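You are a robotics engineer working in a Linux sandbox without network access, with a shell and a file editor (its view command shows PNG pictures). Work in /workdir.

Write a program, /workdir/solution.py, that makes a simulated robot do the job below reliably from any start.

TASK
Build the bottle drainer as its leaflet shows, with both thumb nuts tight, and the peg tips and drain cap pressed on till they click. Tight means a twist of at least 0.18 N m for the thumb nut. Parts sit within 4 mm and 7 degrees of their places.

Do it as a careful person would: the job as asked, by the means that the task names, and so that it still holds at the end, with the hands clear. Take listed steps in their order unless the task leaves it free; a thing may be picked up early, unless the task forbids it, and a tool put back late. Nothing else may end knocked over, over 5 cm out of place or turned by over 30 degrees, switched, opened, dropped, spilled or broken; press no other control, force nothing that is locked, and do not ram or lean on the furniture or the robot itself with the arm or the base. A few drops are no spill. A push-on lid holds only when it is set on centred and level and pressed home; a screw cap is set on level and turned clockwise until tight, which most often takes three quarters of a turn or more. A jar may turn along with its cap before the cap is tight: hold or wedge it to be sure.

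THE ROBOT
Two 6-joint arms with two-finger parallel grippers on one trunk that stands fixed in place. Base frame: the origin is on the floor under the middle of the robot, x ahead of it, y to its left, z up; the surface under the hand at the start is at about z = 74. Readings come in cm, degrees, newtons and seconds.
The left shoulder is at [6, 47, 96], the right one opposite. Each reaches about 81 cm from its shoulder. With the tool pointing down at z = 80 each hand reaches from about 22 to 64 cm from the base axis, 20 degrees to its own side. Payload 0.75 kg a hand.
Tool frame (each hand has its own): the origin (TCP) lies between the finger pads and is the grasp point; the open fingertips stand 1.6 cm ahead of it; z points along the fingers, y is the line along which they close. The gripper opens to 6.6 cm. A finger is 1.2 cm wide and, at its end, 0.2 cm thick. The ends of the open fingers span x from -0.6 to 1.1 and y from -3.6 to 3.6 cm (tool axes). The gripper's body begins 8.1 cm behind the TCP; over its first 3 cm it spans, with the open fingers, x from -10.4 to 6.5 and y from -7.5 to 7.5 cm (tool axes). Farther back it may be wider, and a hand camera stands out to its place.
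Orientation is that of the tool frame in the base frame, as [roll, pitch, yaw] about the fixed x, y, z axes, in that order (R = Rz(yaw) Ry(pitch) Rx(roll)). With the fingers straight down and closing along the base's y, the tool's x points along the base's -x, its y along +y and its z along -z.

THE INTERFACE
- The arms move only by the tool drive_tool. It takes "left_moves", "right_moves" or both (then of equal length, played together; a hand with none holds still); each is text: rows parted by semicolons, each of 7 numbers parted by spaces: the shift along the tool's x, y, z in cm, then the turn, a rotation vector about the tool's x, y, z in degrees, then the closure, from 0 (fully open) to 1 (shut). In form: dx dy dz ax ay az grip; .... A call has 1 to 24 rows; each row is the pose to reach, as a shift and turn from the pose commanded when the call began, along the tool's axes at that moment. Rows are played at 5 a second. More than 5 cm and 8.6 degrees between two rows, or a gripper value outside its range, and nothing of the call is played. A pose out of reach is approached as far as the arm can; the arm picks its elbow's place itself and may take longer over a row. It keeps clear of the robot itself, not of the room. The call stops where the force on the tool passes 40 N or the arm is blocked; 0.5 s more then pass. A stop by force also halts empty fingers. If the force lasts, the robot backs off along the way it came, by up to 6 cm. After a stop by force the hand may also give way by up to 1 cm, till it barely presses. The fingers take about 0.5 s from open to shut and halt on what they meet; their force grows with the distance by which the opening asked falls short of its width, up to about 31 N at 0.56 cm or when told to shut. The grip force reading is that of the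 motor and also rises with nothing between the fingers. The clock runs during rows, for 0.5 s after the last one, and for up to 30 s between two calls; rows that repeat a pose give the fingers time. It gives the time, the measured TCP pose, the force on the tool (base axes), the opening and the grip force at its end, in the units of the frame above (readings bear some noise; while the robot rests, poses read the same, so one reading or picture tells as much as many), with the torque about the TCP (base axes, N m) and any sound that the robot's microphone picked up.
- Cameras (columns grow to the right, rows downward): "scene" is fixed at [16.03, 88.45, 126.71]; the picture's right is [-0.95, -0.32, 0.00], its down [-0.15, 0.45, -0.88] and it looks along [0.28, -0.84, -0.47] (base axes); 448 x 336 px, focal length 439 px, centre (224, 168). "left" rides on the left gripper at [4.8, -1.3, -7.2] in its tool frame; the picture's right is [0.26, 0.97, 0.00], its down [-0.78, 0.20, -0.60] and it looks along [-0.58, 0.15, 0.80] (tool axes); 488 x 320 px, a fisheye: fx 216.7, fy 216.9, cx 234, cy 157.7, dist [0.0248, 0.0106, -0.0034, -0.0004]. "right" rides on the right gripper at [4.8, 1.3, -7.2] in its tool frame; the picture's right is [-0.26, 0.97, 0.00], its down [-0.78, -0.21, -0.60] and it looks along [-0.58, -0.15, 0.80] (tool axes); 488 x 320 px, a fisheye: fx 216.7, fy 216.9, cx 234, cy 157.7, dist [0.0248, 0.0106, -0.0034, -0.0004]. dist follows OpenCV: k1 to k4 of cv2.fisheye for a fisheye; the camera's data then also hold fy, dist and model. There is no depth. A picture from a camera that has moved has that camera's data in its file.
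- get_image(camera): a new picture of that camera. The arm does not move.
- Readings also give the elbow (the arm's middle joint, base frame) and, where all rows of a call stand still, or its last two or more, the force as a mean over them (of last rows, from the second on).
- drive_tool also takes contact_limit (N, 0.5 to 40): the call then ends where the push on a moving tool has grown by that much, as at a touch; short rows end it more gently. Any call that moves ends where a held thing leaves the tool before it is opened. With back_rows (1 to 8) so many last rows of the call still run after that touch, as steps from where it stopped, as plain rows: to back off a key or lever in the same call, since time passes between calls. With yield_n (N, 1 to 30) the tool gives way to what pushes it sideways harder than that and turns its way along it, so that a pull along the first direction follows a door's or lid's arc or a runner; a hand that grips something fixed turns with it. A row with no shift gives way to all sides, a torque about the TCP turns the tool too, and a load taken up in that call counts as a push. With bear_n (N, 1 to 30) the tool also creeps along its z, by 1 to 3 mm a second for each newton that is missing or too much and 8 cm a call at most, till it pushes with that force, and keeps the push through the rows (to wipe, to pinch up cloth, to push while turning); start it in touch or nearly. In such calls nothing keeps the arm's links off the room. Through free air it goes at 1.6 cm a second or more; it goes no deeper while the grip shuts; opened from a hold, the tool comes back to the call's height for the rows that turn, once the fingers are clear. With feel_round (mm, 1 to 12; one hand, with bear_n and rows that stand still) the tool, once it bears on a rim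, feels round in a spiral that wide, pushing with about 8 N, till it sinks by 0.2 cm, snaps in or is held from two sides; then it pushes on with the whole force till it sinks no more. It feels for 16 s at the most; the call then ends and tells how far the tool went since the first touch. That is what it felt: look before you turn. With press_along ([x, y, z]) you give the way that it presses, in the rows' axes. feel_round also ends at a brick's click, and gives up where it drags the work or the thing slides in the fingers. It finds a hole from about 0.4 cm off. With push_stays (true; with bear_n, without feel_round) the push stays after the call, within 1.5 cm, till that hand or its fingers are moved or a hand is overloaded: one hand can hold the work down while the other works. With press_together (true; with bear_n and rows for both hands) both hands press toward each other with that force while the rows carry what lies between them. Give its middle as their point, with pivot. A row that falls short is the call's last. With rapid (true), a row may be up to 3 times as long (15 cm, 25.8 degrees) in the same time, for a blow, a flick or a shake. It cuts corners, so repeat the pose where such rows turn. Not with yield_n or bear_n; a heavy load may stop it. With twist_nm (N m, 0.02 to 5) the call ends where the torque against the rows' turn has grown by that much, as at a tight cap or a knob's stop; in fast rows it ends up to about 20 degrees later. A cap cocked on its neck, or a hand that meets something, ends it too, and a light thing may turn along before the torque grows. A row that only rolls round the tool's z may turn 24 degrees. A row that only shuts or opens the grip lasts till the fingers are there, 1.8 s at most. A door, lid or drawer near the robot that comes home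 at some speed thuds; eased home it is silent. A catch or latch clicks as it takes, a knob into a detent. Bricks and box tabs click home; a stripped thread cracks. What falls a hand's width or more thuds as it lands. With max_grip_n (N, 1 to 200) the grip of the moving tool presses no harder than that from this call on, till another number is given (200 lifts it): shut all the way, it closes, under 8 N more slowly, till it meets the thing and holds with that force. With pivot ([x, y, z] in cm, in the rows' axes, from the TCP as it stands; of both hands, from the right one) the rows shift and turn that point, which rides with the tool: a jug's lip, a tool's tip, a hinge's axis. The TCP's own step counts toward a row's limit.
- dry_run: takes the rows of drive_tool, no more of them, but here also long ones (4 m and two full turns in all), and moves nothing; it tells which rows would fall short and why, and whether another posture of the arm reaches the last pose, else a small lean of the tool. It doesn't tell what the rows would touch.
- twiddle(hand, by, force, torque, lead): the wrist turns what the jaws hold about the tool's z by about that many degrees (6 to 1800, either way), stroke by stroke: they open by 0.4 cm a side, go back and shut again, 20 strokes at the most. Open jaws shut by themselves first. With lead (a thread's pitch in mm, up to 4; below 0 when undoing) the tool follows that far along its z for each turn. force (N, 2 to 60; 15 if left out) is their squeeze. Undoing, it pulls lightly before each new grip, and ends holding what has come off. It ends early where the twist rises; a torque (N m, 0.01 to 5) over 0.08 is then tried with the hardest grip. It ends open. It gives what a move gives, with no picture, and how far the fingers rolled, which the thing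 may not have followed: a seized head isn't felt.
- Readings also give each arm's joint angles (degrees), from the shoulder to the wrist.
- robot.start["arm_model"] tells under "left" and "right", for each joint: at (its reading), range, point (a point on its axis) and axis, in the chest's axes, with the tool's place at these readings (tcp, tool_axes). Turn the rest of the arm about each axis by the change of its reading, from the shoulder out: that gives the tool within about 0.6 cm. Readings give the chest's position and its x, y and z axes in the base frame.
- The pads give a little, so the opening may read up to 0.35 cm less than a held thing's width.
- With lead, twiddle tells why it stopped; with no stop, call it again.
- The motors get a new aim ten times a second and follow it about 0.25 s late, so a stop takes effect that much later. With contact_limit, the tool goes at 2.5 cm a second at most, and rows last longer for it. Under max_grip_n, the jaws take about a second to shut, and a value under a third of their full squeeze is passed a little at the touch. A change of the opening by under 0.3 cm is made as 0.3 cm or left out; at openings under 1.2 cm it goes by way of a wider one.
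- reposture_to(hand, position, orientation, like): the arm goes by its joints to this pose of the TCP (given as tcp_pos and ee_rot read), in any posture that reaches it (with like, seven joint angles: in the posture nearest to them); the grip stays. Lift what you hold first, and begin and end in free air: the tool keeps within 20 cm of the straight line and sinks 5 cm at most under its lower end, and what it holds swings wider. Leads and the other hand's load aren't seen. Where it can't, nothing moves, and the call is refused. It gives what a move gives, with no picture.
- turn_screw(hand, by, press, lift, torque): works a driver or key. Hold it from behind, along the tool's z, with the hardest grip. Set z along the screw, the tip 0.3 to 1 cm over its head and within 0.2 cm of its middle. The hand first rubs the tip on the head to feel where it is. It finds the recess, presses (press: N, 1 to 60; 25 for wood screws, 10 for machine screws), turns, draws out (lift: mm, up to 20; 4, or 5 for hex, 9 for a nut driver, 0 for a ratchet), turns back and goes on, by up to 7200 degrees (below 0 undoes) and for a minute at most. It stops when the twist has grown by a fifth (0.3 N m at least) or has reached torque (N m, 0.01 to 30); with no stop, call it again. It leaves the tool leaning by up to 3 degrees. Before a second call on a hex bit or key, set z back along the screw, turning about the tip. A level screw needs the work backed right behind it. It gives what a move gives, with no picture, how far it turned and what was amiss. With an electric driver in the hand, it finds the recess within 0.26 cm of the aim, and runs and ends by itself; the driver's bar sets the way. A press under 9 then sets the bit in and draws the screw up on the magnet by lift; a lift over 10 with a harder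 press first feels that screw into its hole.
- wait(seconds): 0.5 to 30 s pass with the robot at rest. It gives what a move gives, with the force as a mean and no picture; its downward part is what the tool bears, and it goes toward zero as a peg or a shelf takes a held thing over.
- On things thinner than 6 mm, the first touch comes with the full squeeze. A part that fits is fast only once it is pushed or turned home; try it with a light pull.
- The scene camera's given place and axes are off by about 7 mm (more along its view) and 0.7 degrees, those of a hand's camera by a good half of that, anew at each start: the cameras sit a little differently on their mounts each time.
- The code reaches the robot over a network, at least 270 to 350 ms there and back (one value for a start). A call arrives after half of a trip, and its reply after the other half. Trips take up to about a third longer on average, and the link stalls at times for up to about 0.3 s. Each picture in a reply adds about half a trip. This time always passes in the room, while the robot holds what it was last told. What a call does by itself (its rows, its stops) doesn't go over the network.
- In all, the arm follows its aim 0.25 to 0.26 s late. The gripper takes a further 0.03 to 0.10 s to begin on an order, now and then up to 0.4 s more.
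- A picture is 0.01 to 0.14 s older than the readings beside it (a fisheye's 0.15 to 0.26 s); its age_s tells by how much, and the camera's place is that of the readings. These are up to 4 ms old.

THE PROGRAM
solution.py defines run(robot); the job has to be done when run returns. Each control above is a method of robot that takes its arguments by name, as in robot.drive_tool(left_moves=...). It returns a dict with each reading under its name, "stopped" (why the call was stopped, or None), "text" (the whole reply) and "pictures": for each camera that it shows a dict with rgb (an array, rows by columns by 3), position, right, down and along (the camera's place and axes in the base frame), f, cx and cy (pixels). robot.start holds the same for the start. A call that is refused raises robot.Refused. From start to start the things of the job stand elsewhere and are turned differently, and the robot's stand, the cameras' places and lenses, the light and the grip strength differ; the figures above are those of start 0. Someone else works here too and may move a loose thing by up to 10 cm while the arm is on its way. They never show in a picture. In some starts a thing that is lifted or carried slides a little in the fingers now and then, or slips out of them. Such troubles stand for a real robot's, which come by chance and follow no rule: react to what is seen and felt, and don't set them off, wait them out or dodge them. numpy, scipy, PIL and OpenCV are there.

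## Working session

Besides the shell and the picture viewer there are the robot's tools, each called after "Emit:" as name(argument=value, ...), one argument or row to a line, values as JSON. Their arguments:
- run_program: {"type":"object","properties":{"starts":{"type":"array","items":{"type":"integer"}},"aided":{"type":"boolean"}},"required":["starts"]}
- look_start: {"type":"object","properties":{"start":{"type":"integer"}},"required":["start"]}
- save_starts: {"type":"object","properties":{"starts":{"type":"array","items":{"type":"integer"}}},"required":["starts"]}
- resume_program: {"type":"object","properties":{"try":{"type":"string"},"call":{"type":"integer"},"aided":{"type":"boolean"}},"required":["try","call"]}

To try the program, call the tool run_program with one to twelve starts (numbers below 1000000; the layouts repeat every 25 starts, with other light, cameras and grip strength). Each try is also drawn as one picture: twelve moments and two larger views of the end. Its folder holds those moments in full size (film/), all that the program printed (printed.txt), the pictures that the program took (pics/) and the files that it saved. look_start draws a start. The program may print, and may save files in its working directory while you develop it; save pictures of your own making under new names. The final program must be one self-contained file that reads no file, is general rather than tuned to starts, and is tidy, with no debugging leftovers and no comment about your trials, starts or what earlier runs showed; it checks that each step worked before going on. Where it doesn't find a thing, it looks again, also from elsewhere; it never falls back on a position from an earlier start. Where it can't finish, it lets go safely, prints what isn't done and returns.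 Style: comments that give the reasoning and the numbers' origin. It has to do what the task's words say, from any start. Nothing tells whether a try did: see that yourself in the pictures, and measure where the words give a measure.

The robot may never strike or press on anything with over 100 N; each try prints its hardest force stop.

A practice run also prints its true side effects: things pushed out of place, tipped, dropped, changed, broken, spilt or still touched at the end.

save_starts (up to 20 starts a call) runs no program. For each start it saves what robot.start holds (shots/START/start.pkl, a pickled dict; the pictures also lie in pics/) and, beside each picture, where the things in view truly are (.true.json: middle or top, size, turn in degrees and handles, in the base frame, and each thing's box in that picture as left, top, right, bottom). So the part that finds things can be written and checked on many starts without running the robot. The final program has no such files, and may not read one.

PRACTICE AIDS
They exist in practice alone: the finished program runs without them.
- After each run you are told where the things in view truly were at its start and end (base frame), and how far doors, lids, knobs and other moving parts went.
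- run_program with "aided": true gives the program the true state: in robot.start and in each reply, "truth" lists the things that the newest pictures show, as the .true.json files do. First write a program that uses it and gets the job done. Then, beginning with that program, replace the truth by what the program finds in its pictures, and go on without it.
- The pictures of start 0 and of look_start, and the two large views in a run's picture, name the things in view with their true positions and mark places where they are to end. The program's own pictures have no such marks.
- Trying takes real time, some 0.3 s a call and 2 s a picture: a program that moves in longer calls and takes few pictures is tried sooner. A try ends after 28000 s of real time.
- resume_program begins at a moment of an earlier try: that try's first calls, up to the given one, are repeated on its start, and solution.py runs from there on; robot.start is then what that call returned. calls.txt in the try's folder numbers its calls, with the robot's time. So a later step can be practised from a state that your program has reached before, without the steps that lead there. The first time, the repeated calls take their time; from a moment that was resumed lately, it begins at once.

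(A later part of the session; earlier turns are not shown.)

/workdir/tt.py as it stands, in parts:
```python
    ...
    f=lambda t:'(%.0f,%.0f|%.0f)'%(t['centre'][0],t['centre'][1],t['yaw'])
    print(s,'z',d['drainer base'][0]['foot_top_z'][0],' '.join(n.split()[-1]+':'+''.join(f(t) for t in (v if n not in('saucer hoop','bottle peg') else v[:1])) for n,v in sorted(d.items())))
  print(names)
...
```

View /workdir/v/a.png

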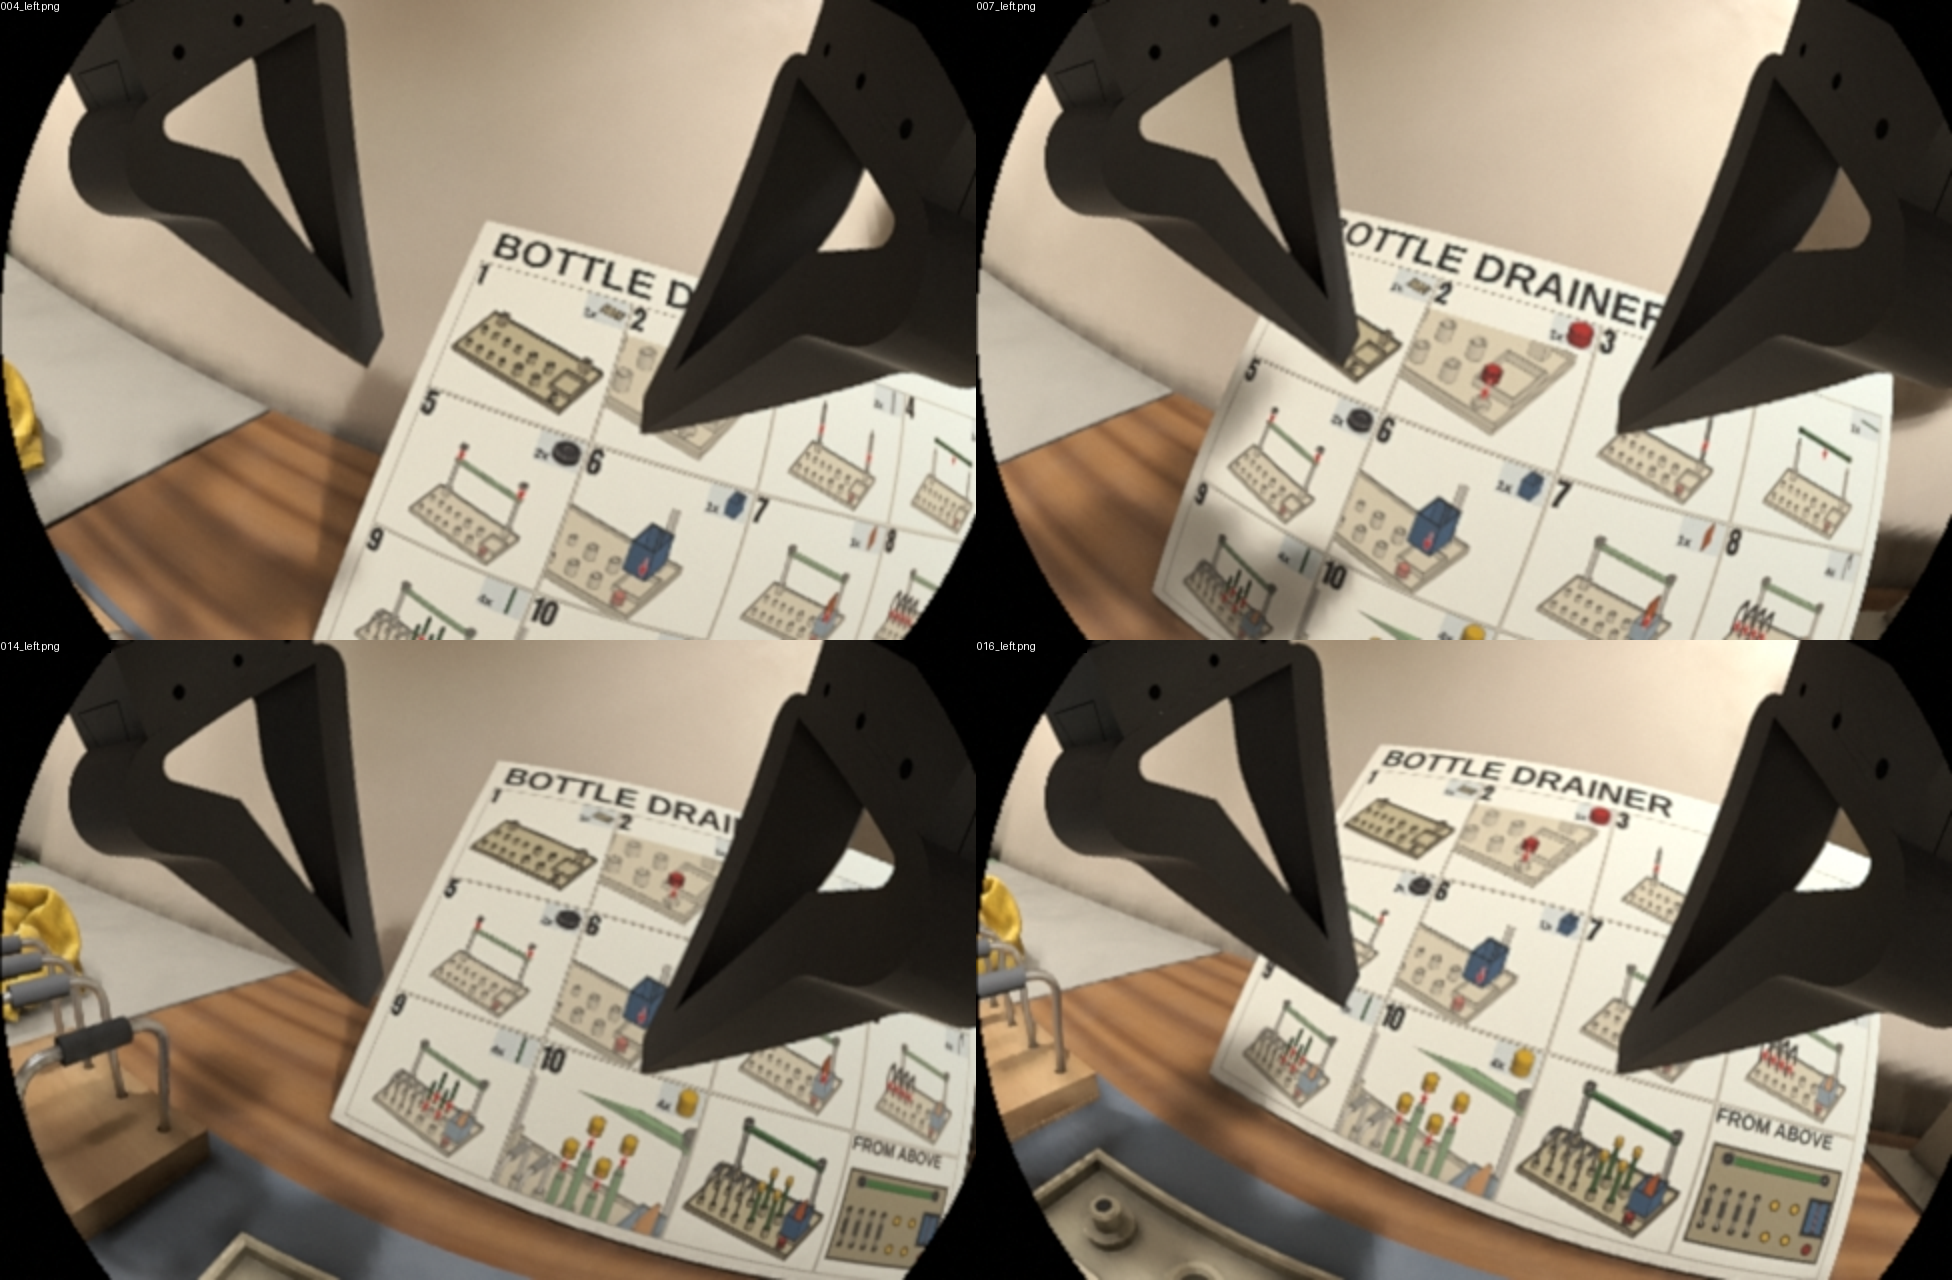

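View /workdir/v/b.png

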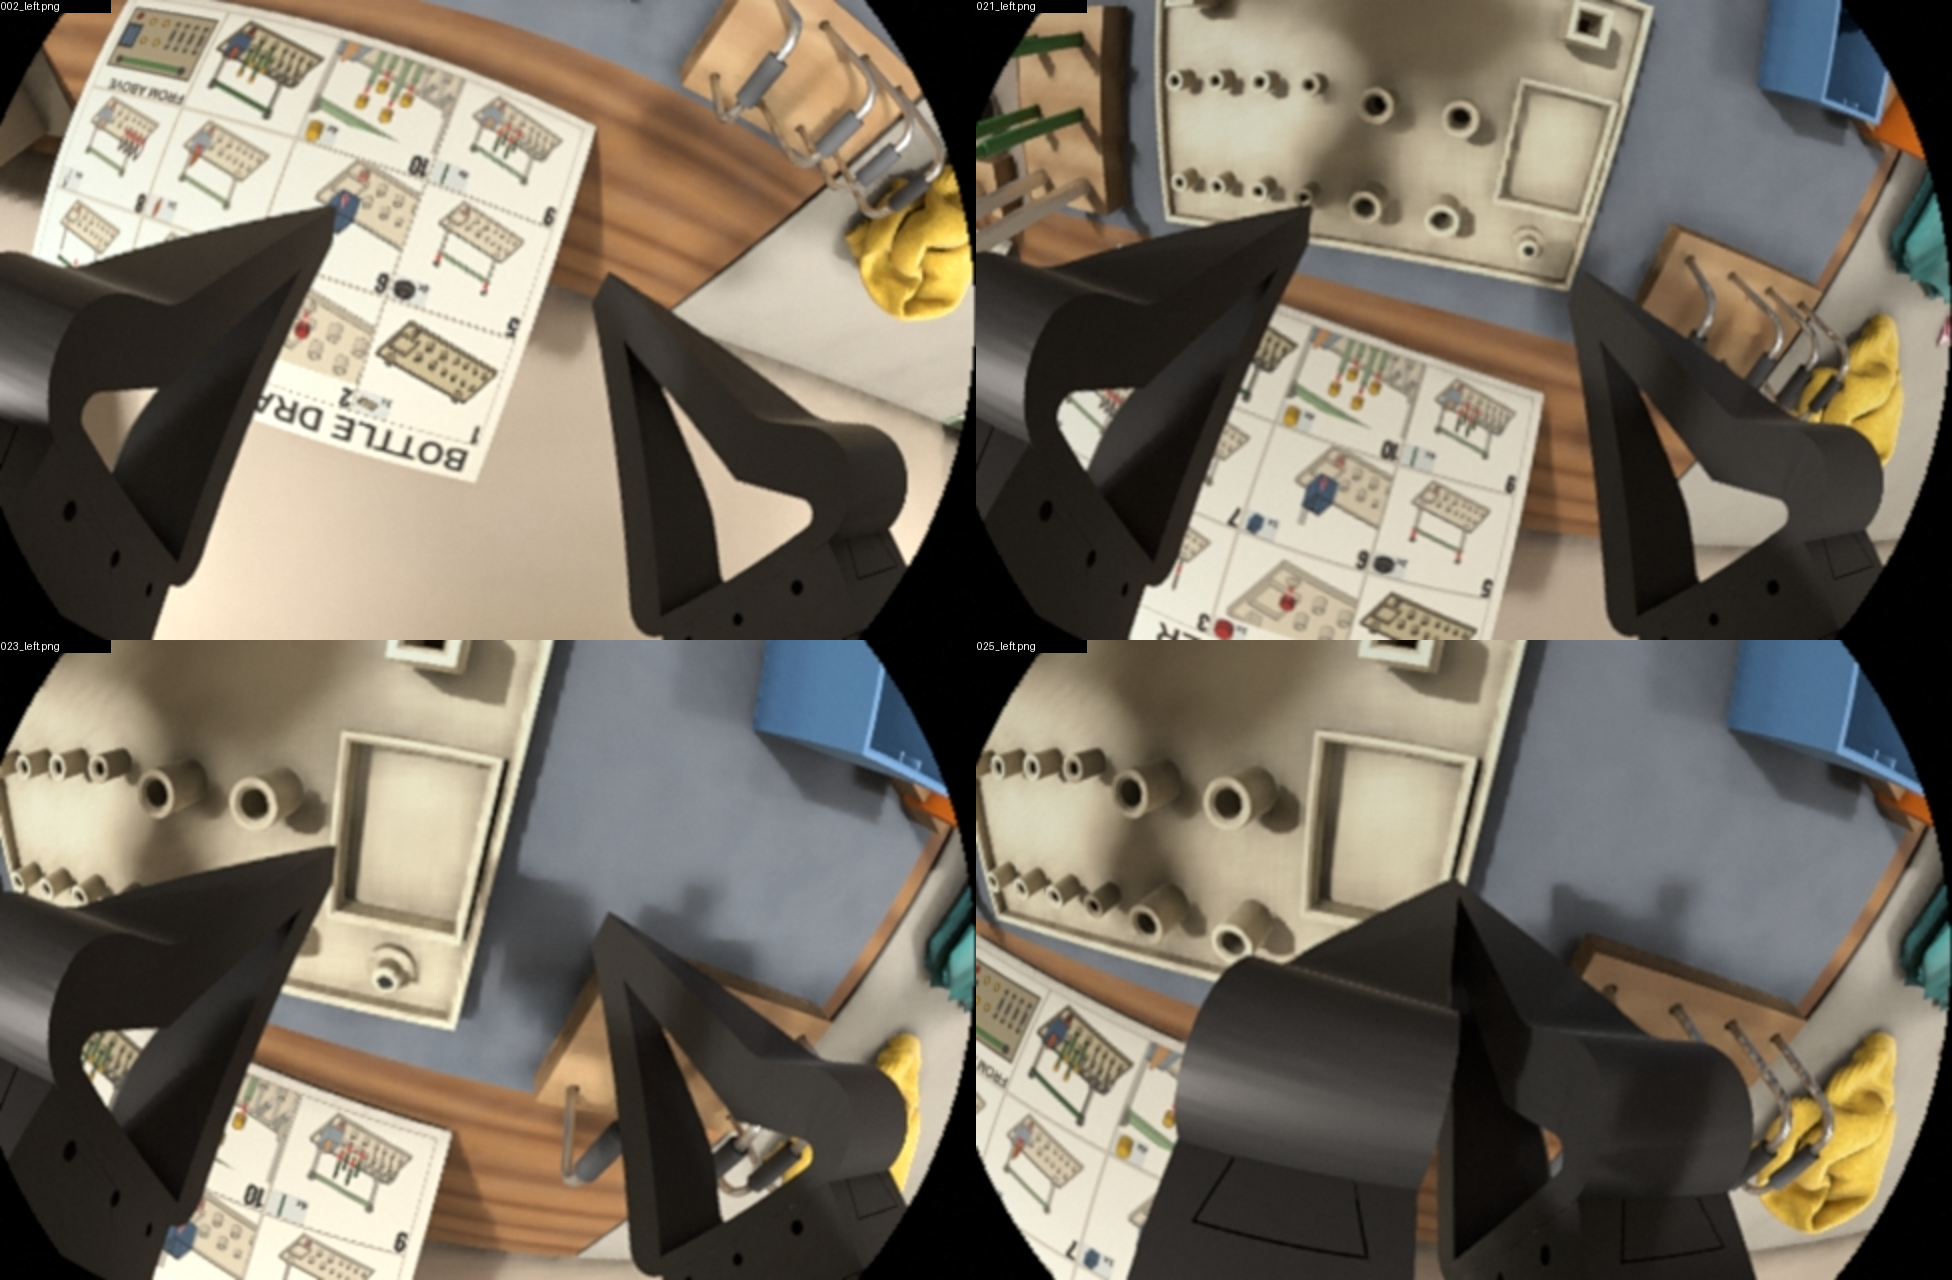

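```bash
cd /workdir && which gcc cc g++ clang; python3 -m pip list 2>/dev/null | head -40; mkdir -p dev && cat > dev/k0.py <<'E'
import numpy as np, pickle, os, sys, time
from scipy.spatial.transform import Rotation as Rot
def rz(a):
    c,s=np.cos(np.radians(a)),np.sin(np.radians(a)); return np.array([[c,-s,0],[s,c,0],[0,0,1.]])
def ry(a):
    c,s=np.cos(np.radians(a)),np.sin(np.radians(a)); return np.array([[c,0,s],[0,1,0],[-s,0,c]])
def rx(a):
    c,s=np.cos(np.radians(a)),np.sin(np.radians(a)); return np.array([[1,0,0],[0,c,-s],[0,s,c]])
def pose(p=(0,0,0),R=np.eye(3)):
    T=np.eye(4); T[:3,:3]=R; T[:3,3]=p; return T
inv=np.linalg.inv
SH={'left':np.array([6,47,96.]),'right':np.array([6,-47,96.])}
SG={'left':np.array([-1,1,1,-1,1,-1.]),'right':np.ones(6)}
UP=np.array([5.955,0,30.]); L1=np.linalg.norm(UP); A1=np.degrees(np.arctan2(UP[0],UP[2])); L2=30.; L3=19.97
def fk(side,q):
    R1=rz(q[0]); R3=R1@ry(q[1]+q[2]); R=R3@rz(q[3])@ry(q[4])@rz(q[5])
    return pose(SH[side]+R1@ry(q[1])@UP+R3[:,2]*L2+R[:,2]*L3,R)
def ik(side,T,flip=False):
    w=T[:3,3]-T[:3,2]*L3-SH[side]; d=np.linalg.norm(w)
    c=(d*d-L1*L1-L2*L2)/(2*L1*L2)
    if abs(c)>0.9985: return None
    e=np.arccos(c); q1=np.degrees(np.arctan2(w[1],w[0]))
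    q2=np.degrees(np.arctan2(np.hypot(w[0],w[1]),w[2])-np.arctan2(L2*np.sin(e),L1+L2*c))-A1
    q3=np.degrees(e)+A1
    W=(rz(q1)@ry(q2+q3)).T@T[:3,:3]; s=-1 if flip else 1
    return np.array([q1,q2,q3,*np.degrees([np.arctan2(s*W[1,2],s*W[0,2]),s*np.arccos(np.clip(W[2,2],-1,1)),np.arctan2(s*W[2,1],-s*W[2,0])])])
def ori(tilt,az=0,roll=0): return rz(az)@ry(180-tilt)@rz(roll)
def rpose(o,side): return pose(o[side+'_tcp_pos'],Rot.from_euler('xyz',o[side+'_ee_rot'],degrees=True).as_matrix())
def rq(o,side): return np.array(o[side+'_joint angles'])[[0,1,3,4,5,6]]*SG[side]
def jac(side,q):
    T=fk(side,q); J=np.zeros((6,6))
    for i in range(6):
        d=np.zeros(6); d[i]=1e-3; T2=fk(side,q+d)
        J[:3,i]=(T2[:3,3]-T[:3,3])/100/np.radians(1e-3); J[3:,i]=Rot.from_matrix(T2[:3,:3]@T[:3,:3].T).as_rotvec()/np.radians(1e-3)
    return J
LOG=[]
class Arm:
    def __init__(s,robot,side):
        s.r=robot; s.side=side; s.take(robot.start); s.C=s.T.copy(); s.g=0
    def take(s,o):
        s.o=o; s.T=rpose(o,s.side); s.q=rq(o,s.side)
    def log(s,kind,o,t,**kw):
        s.take(o); LOG.append(dict(kind=kind,side=s.side,C=s.C.copy(),o=o,**kw))
        extra=[l for l in o['text'].split('\n') if not l.startswith(('left_','right_','chest','t:')) and 'joints allow' not in l]
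        print(kind,s.side,'t',o['t'],'real %.1f'%(time.time()-t),'cmd',s.C[:3,3].round(2),'at',s.T[:3,3],o[s.side+'_ee_rot'],'F',o[s.side+'_wrist_force'],'w',o[s.side+'_width'],o[s.side+'_finger_force'],o['stopped'],extra,flush=True)
    def rows(s,Ts,g=None,**kw):
        if g is not None: s.g=g
        for i in range(0,len(Ts),24):
            ch=Ts[i:i+24]; D=[inv(s.C)@T for T in ch]
            txt='; '.join(' '.join('%.4f'%x for x in [*d[:3,3],*np.degrees(Rot.from_matrix(d[:3,:3]).as_rotvec()),s.g]) for d in D)
            t=time.time(); o=s.r.drive_tool(**{s.side+'_moves':txt},**kw); s.C=ch[-1].copy(); s.log('drive',o,t,kw=kw)
        return o
    def move(s,T,g=None,step=4.5,hold=0,**kw):
        D=inv(s.C)@T; w=Rot.from_matrix(D[:3,:3]).as_rotvec()
        n=int(max(1,np.ceil(np.linalg.norm(D[:3,3])/step),np.ceil(np.degrees(np.linalg.norm(w))/8.3)))
        return s.rows([s.C@pose(D[:3,3]*k/n,Rot.from_rotvec(w*k/n).as_matrix()) for k in range(1,n+1)]+[T]*hold,g,**kw)
    def repost(s,T):
        q=ik(s.side,T)*SG[s.side]; t=time.time()
        o=s.r.reposture_to(hand=s.side,position=[float(x) for x in T[:3,3]],orientation=[float(x) for x in Rot.from_matrix(T[:3,:3]).as_euler('xyz',degrees=True)],like=[float(x) for x in np.insert(q,2,0)])
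        s.C=T.copy(); s.log('repost',o,t)
    def wait(s,sec):
        t=time.time(); s.log('wait',s.r.wait(seconds=sec),t)
    def pic(s,cam=None,tag=''):
        o=s.r.get_image(camera=cam or s.side); LOG.append(dict(kind='pic',side=s.side,C=s.C.copy(),o=s.o,pic=o['pictures'][cam or s.side],truth=o.get('truth'),tag=tag)); return o
def save(): pickle.dump(LOG,open('log.pkl','wb'))
CAM={'left':pose([4.8,-1.3,-7.2],np.array([[0.26,0.97,0],[-0.78,0.2,-0.6],[-0.58,0.15,0.8]]).T),'right':pose([4.8,1.3,-7.2],np.array([[-0.26,0.97,0],[-0.78,-0.21,-0.6],[-0.58,-0.15,0.8]]).T)}
def look(side,P,d,tilt=0,roll=0,daz=0,x=1.0):
    P=np.array(P,float); v=P-SH[side]; az=np.degrees(np.arctan2(v[1],v[0]))+daz
    for t in np.arange(tilt,91,3):
        R=ori(t,az,roll); T=pose(P-R@[x,0,d],R); q=ik(side,T)
        if q is not None and q[2]>38: return T
E
cat > solution.py <<'E'
import sys; sys.path.insert(0,'/workdir/dev')
from k0 import *
def run(robot):
    print('T0',time.time())
    rng=np.random.default_rng(0)
    for side in ['left','right']:
        A=Arm(robot,side); sg=1 if side=='left' else -1
        A.wait(1)
        A.repost(pose([42,sg*25,100],ori(10,-sg*30))); A.wait(1)
        q0=ik(side,A.C)
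        amp=np.array([1,1,1,2,2,2])
        for a in [2,1.5,1,0.5,0,-0.5,-1,-1.2,-1.4,-1,-0.5,0,0.5,1,1.1,1.2]:
            A.rows([fk(side,q0+a*amp)]*3)
        A.wait(1); A.wait(3)
        A.rows([fk(side,q0+a*amp) for a in [-1,0.8,-0.6,0.4,-0.2,0,0,0]])
        A.repost(fk(side,q0)); A.wait(0.5)
    save(); print('T1',time.time())
E
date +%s
```

```text
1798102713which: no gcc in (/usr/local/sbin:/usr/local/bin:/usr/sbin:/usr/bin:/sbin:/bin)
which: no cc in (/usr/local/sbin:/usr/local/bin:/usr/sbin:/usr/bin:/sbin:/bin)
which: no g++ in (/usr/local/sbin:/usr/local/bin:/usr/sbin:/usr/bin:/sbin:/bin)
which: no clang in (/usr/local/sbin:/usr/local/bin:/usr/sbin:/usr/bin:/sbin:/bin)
```

Emit:
run_program(
  starts=[0,1,2,3],
  aided=true,
)

```text
start 0: the program crashed; ended at 6 s after 4 calls; force stops 0; side effects: none; picture: runs/005_start0/film.png
truly, at the start (base frame, cm): drainer base middle [49.4, 7.3, 76.2], turned 95.0 degrees; saucer hoop middle [56.4, 44.9, 78.9], turned 0.0 degrees; bottle peg middle [46.4, -16.2, 80.8], turned -90.0 degrees; saucer hoop middle [56.4, 40.7, 78.9], turned 0.0 degrees; bottle peg middle [46.3, -22.2, 80.8], turned -90.0 degrees; saucer hoop middle [56.4, 36.5, 78.9], turned 0.0 degrees; bottle peg middle [52.4, -16.2, 80.8], turned -90.0 degrees; saucer hoop middle [56.5, 31.2, 78.9], turned 0.0 degrees; bottle peg middle [52.3, -22.2, 80.8], turned -90.0 degrees; square post middle [58.4, -16.3, 82.9], turned -90.0 degrees; square post middle [58.3, -22.3, 82.9], turned -90.0 degrees; cross bar middle [26.3, -0.7, 74.5], turned 105.0 degrees; cutlery box middle [35.3, 33.7, 77.6], turned 103.0 degrees; cutlery divider middle [34.7, 43.2, 79.0], turned -104.0 degrees; peg tip middle [31.9, 26.1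, 75.1], turned 131.0 degrees; peg tip middle [35.4, 13.7, 75.1], turned 157.0 degrees
truly, at the end (base frame, cm): drainer base middle [49.4, 7.3, 76.2], turned 95.0 degrees; saucer hoop middle [56.4, 44.9, 78.9], turned 0.0 degrees; bottle peg middle [46.4, -16.2, 80.8], turned -90.0 degrees; saucer hoop middle [56.4, 40.7, 78.9], turned 0.0 degrees; bottle peg middle [46.3, -22.2, 80.8], turned -90.0 degrees; saucer hoop middle [56.4, 36.5, 78.9], turned 0.0 degrees; bottle peg middle [52.4, -16.2, 80.8], turned -90.0 degrees; saucer hoop middle [56.5, 31.2, 78.9], turned 0.0 degrees; bottle peg middle [52.3, -22.2, 80.8], turned -90.0 degrees; square post middle [58.4, -16.3, 82.9], turned -90.0 degrees; square post middle [58.3, -22.3, 82.9], turned -90.0 degrees; cross bar middle [26.3, -0.7, 74.5], turned 105.0 degrees; cutlery box middle [35.3, 33.7, 77.6], turned 103.0 degrees; cutlery divider middle [34.7, 43.2, 79.0], turned -104.0 degrees; peg tip middle [31.9, 26.1, 75.1], turned 131.0 degrees; peg tip middle [35.4, 13.7, 75.1], turned 157.0 degrees
T0 1798102746.394691
wait left t 1.7 real 1.1 cmd [ 36.1   21.1  105.96] at [ 36.1   21.1  105.96] [179.7, -0.4, 179.9] F [-0.2, -0.5, 0.0] w 6.61 0.1 None []
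repost left t 3.2 real 0.9 cmd [ 42.  25. 100.] at [41.91 24.93 99.08] [179.9, 8.5, 150.3] F [8.0, -5.4, 2.3] w 6.61 0.0 None []
wait left t 5.0 real 1.1 cmd [ 42.  25. 100.] at [41.92 24.95 99.02] [179.9, 8.6, 150.3] F [7.2, -4.9, 3.4] w 6.61 0.0 None []
Traceback (most recent call last):
  File "solution.py", line 13, in run
    A.rows([fk(side,q0+a*amp)]*3)
    ~~~~~~^^^^^^^^^^^^^^^^^^^^^^^
  File "/workdir/dev/k0.py", line 51, in rows
    t=time.time(); o=s.r.drive_tool(**{s.side+'_moves':txt},**kw); s.C=ch[-1].copy(); s.log('drive',o,t,kw=kw)
                     ~~~~~~~~~~~~~~^^^^^^^^^^^^^^^^^^^^^^^^^^^^^^
Refused: row 1 steps farther than a row can; nothing moved

start 1: the program crashed; ended at 6 s after 4 calls; force stops 0; side effects: none; picture: runs/005_start1/film.png
truly, at the start (base frame, cm): drainer base middle [56.9, 7.3, 76.2], turned -88.0 degrees; saucer hoop middle [61.4, 40.9, 78.9], turned -1.0 degrees; bottle peg middle [50.8, -14.4, 80.8], turned -85.0 degrees; saucer hoop middle [61.3, 36.7, 78.9], turned -1.0 degrees; bottle peg middle [51.3, -20.3, 80.8], turned -85.0 degrees; saucer hoop middle [61.2, 32.5, 78.9], turned -1.0 degrees; bottle peg middle [56.8, -13.9, 80.8], turned -85.0 degrees; saucer hoop middle [61.1, 27.2, 78.9], turned -1.0 degrees; bottle peg middle [57.3, -19.8, 80.8], turned -85.0 degrees; square post middle [62.8, -13.3, 82.9], turned -85.0 degrees; square post middle [63.3, -19.3, 82.9], turned -85.0 degrees; cross bar middle [33.7, 14.5, 74.5], turned -97.0 degrees; cutlery box middle [31.8, 35.7, 77.6], turned -57.0 degrees; cutlery divider middle [42.5, 30.1, 79.0], turned -114.0 degrees; peg tip middle [34.2, -4.6, 75.1], turned 95.0 degrees; peg tip middle [49.2, 28.6, 75.1], turned -131.0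 degrees
truly, at the end (base frame, cm): drainer base middle [56.9, 7.3, 76.2], turned -88.0 degrees; saucer hoop middle [61.4, 40.9, 78.9], turned -1.0 degrees; bottle peg middle [50.8, -14.4, 80.8], turned -85.0 degrees; saucer hoop middle [61.3, 36.7, 78.9], turned -1.0 degrees; bottle peg middle [51.3, -20.3, 80.8], turned -85.0 degrees; saucer hoop middle [61.2, 32.5, 78.9], turned -1.0 degrees; bottle peg middle [56.8, -13.9, 80.8], turned -85.0 degrees; saucer hoop middle [61.1, 27.2, 78.9], turned -1.0 degrees; bottle peg middle [57.3, -19.8, 80.8], turned -85.0 degrees; square post middle [62.8, -13.3, 82.9], turned -85.0 degrees; square post middle [63.3, -19.3, 82.9], turned -85.0 degrees; cross bar middle [33.7, 14.5, 74.5], turned -97.0 degrees; cutlery box middle [31.8, 35.7, 77.6], turned -57.0 degrees; cutlery divider middle [42.5, 30.1, 79.0], turned -114.0 degrees; peg tip middle [34.2, -4.6, 75.1], turned 95.0 degrees; peg tip middle [49.2, 28.6, 75.1], turned -131.0 degrees
T0 1798102745.0414784
wait left t 1.7 real 1.0 cmd [33.33 11.98 98.05] at [33.35 11.98 98.06] [179.3, -0.4, 179.8] F [-2.1, 4.9, -2.5] w 6.59 0.0 None []
repost left t 3.4 real 1.1 cmd [ 42.  25. 100.] at [41.97 24.84 98.58] [180.0, 7.7, 150.0] F [12.3, -8.9, 3.3] w 6.59 0.1 None []
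wait left t 5.2 real 1.2 cmd [ 42.  25. 100.] at [41.96 24.89 98.55] [180.0, 7.7, 149.9] F [10.8, -6.6, 2.3] w 6.59 0.1 None []
Traceback (most recent call last):
  File "solution.py", line 13, in run
    A.rows([fk(side,q0+a*amp)]*3)
    ~~~~~~^^^^^^^^^^^^^^^^^^^^^^^
  File "/workdir/dev/k0.py", line 51, in rows
    t=time.time(); o=s.r.drive_tool(**{s.side+'_moves':txt},**kw); s.C=ch[-1].copy(); s.log('drive',o,t,kw=kw)
                     ~~~~~~~~~~~~~~^^^^^^^^^^^^^^^^^^^^^^^^^^^^^^
Refused: row 1 steps farther than a row can; nothing moved

start 2: the program crashed; ended at 6 s after 4 calls; force stops 0; side effects: none; picture: runs/005_start2/film.png
truly, at the start (base frame, cm): drainer base middle [58.6, 7.8, 76.2], turned -90.0 degrees; saucer hoop middle [63.6, 42.5, 78.9], turned 24.0 degrees; bottle peg middle [47.9, -14.0, 80.8], turned -88.0 degrees; saucer hoop middle [65.3, 38.6, 78.9], turned 24.0 degrees; bottle peg middle [48.1, -20.0, 80.8], turned -88.0 degrees; saucer hoop middle [67.0, 34.8, 78.9], turned 24.0 degrees; bottle peg middle [53.9, -13.8, 80.8], turned -88.0 degrees; saucer hoop middle [69.2, 30.0, 78.9], turned 24.0 degrees; bottle peg middle [54.1, -19.8, 80.8], turned -88.0 degrees; square post middle [59.9, -13.6, 82.9], turned -88.0 degrees; square post middle [60.1, -19.6, 82.9], turned -88.0 degrees; cross bar middle [37.3, 13.1, 74.5], turned -89.0 degrees; cutlery box middle [47.1, 32.8, 77.6], turned 175.0 degrees; cutlery divider middle [48.6, 42.1, 79.0], turned -112.0 degrees; peg tip middle [44.0, 19.1, 75.1], turned 126.0 degrees; peg tip middle [43.8, 5.0, 75.1], turned -43.0 degrees
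truly, at the end (base frame, cm): drainer base middle [58.6, 7.8, 76.2], turned -90.0 degrees; saucer hoop middle [63.6, 42.5, 78.9], turned 24.0 degrees; bottle peg middle [47.9, -14.0, 80.8], turned -88.0 degrees; saucer hoop middle [65.3, 38.6, 78.9], turned 24.0 degrees; bottle peg middle [48.1, -20.0, 80.8], turned -88.0 degrees; saucer hoop middle [67.0, 34.8, 78.9], turned 24.0 degrees; bottle peg middle [53.9, -13.8, 80.8], turned -88.0 degrees; saucer hoop middle [69.2, 30.0, 78.9], turned 24.0 degrees; bottle peg middle [54.1, -19.8, 80.8], turned -88.0 degrees; square post middle [59.9, -13.6, 82.9], turned -88.0 degrees; square post middle [60.1, -19.6, 82.9], turned -88.0 degrees; cross bar middle [37.3, 13.1, 74.5], turned -89.0 degrees; cutlery box middle [47.1, 32.8, 77.6], turned 175.0 degrees; cutlery divider middle [48.6, 42.1, 79.0], turned -112.0 degrees; peg tip middle [44.0, 19.1, 75.1], turned 126.0 degrees; peg tip middle [43.8, 5.0, 75.1], turned -43.0 degrees
T0 1798102746.2113643
wait left t 1.7 real 1.0 cmd [ 27.71   8.46 106.13] at [ 27.71   8.44 106.13] [179.5, -0.4, -180.0] F [-0.7, 0.0, 0.3] w 6.59 0.0 None []
repost left t 3.5 real 1.2 cmd [ 42.  25. 100.] at [41.98 24.9  98.45] [179.9, 7.6, 149.9] F [12.6, -6.5, 2.0] w 6.59 0.0 None []
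wait left t 5.2 real 1.1 cmd [ 42.  25. 100.] at [41.97 24.96 98.42] [179.9, 7.7, 149.9] F [10.3, -7.8, 1.4] w 6.59 0.1 None []
Traceback (most recent call last):
  File "solution.py", line 13, in run
    A.rows([fk(side,q0+a*amp)]*3)
    ~~~~~~^^^^^^^^^^^^^^^^^^^^^^^
  File "/workdir/dev/k0.py", line 51, in rows
    t=time.time(); o=s.r.drive_tool(**{s.side+'_moves':txt},**kw); s.C=ch[-1].copy(); s.log('drive',o,t,kw=kw)
                     ~~~~~~~~~~~~~~^^^^^^^^^^^^^^^^^^^^^^^^^^^^^^
Refused: row 1 steps farther than a row can; nothing moved

start 3: the program crashed; ended at 6 s after 4 calls; force stops 0; side effects: none; picture: runs/005_start3/film.png
truly, at the start (base frame, cm): drainer base middle [63.2, -6.3, 76.2], turned -85.0 degrees; saucer hoop middle [61.8, 28.2, 78.9], turned 19.0 degrees; bottle peg middle [47.7, -31.6, 80.8], turned -78.0 degrees; saucer hoop middle [63.2, 24.3, 78.9], turned 19.0 degrees; bottle peg middle [49.0, -37.5, 80.8], turned -78.0 degrees; saucer hoop middle [64.5, 20.3, 78.9], turned 19.0 degrees; bottle peg middle [53.6, -30.3, 80.8], turned -78.0 degrees; saucer hoop middle [66.3, 15.3, 78.9], turned 19.0 degrees; bottle peg middle [54.9, -36.2, 80.8], turned -78.0 degrees; square post middle [59.4, -29.1, 82.9], turned -78.0 degrees; square post middle [60.7, -34.9, 82.9], turned -78.0 degrees; cross bar middle [37.0, 2.1, 74.5], turned -84.0 degrees; cutlery box middle [46.8, 17.3, 77.6], turned 36.0 degrees; cutlery divider middle [44.1, 26.7, 79.0], turned -90.0 degrees; peg tip middle [38.1, 19.0, 75.1], turned -118.0 degrees; peg tip middle [37.2, -22.8, 75.1], turned 60.0 degrees
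truly, at the end (base frame, cm): drainer base middle [63.2, -6.3, 76.2], turned -85.0 degrees; saucer hoop middle [61.8, 28.2, 78.9], turned 19.0 degrees; bottle peg middle [47.7, -31.6, 80.8], turned -78.0 degrees; saucer hoop middle [63.2, 24.3, 78.9], turned 19.0 degrees; bottle peg middle [49.0, -37.5, 80.8], turned -78.0 degrees; saucer hoop middle [64.5, 20.3, 78.9], turned 19.0 degrees; bottle peg middle [53.6, -30.3, 80.8], turned -78.0 degrees; saucer hoop middle [66.3, 15.3, 78.9], turned 19.0 degrees; bottle peg middle [54.9, -36.2, 80.8], turned -78.0 degrees; square post middle [59.4, -29.1, 82.9], turned -78.0 degrees; square post middle [60.7, -34.9, 82.9], turned -78.0 degrees; cross bar middle [37.0, 2.1, 74.5], turned -84.0 degrees; cutlery box middle [46.8, 17.3, 77.6], turned 36.0 degrees; cutlery divider middle [44.1, 26.7, 79.0], turned -90.0 degrees; peg tip middle [38.1, 19.0, 75.1], turned -118.0 degrees; peg tip middle [37.2, -22.8, 75.1], turned 60.0 degrees
T0 1798102746.320855
wait left t 1.7 real 1.0 cmd [ 28.73   4.09 105.87] at [ 28.69   4.07 105.88] [179.3, -0.5, 179.9] F [-1.9, 2.5, -2.1] w 6.6 0.0 None []
repost left t 3.7 real 1.3 cmd [ 42.  25. 100.] at [42.   24.82 98.54] [179.9, 7.6, 150.2] F [13.4, -8.1, 2.6] w 6.6 0.1 None []
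wait left t 5.6 real 1.2 cmd [ 42.  25. 100.] at [41.97 24.89 98.51] [179.9, 7.6, 150.2] F [11.4, -8.1, 1.8] w 6.6 0.1 None []
Traceback (most recent call last):
  File "solution.py", line 13, in run
    A.rows([fk(side,q0+a*amp)]*3)
    ~~~~~~^^^^^^^^^^^^^^^^^^^^^^^
  File "/workdir/dev/k0.py", line 51, in rows
    t=time.time(); o=s.r.drive_tool(**{s.side+'_moves':txt},**kw); s.C=ch[-1].copy(); s.log('drive',o,t,kw=kw)
                     ~~~~~~~~~~~~~~^^^^^^^^^^^^^^^^^^^^^^^^^^^^^^
Refused: row 1 steps farther than a row can; nothing moved
```

```bash
cd /workdir && cat > solution.py <<'E'
import sys; sys.path.insert(0,'/workdir/dev')
from k0 import *
def run(robot):
    t0=time.time(); so=sys.stdout; sys.stdout=open('out.txt','w')
    rng=np.random.default_rng(0)
    tr=robot.start['truth']; get=lambda n:[t for t in tr if t['name']==n]
    B=get('drainer base')[0]; bc=np.array(B['centre'])
    arms={s:Arm(robot,s) for s in ['left','right']}
    def park(A):
        sg=1 if A.side=='left' else -1; A.repost(pose([35,sg*45,105],ori(0)))
    park(arms['right'])
    def shot(A,T,tag):
        if T is None: return
        U=T.copy(); U[2,3]=max(U[2,3],98)
        if ik(A.side,U) is None: U[:2,3]+=(SH[A.side][:2]-U[:2,3])*0.05
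        if ik(A.side,U) is None: return
        try: A.repost(U)
        except robot.Refused as e: print('refused',e); return
        A.move(T,hold=3); A.pic(tag=tag)
        if T[2,3]<97: A.move(U)
    try:
      for side in ['left','right']:
        A=arms[side]; sg=1 if side=='left' else -1
        A.repost(pose([42,sg*25,100],ori(10,-sg*30))); A.wait(1)
        q0=ik(side,A.C)
        amp=np.array([1,1,1,2,2,2])
        for a in [1,2,1.5,1,0.5,0,-0.5,-1,-1.2,-1.4,-1,-0.5,0,0.5,1,1.1,1.2]:
            A.rows([fk(side,q0+a*amp)]*3)
        A.wait(1); A.wait(3)
        A.rows([fk(side,q0+a*amp) for a in [0,-1,0,0.8,-0.6,0.4,-0.2,0,0,0]])
        A.repost(fk(side,q0)); A.wait(0.5)
        for k in range(16):
            P=bc+[rng.uniform(-5,3),sg*rng.uniform(0,10),0]
            shot(A,look(side,P,rng.uniform(12,24),tilt=rng.choice([0,0,15,30]),roll=rng.uniform(-150,150),daz=rng.uniform(-20,20),x=-1),'base')
        names=['saucer hoop','cutlery box','cutlery divider','peg tip','cross bar'] if side=='left' else ['square post','bottle peg','cross bar']
        for n in names:
            t=get(n)[-1]; P=np.array(t['centre']); P[2]=t['foot_top_z'][1]
            if n=='cross bar':
                d=rz(t['yaw'])[:,0]; P+=d*12*np.sign(d[1])*sg
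            for tilt,roll,d in [(0,0,6),(25,0,6),(20,120,7)]:
                shot(A,look(side,P,d+(4 if n in('bottle peg','peg tip') else 0),tilt=tilt,roll=roll,x=-1),n)
        park(A)
    finally:
        save(); sys.stdout=so; print('T',t0,time.time()-t0)
E
```

```text
(no output)
```

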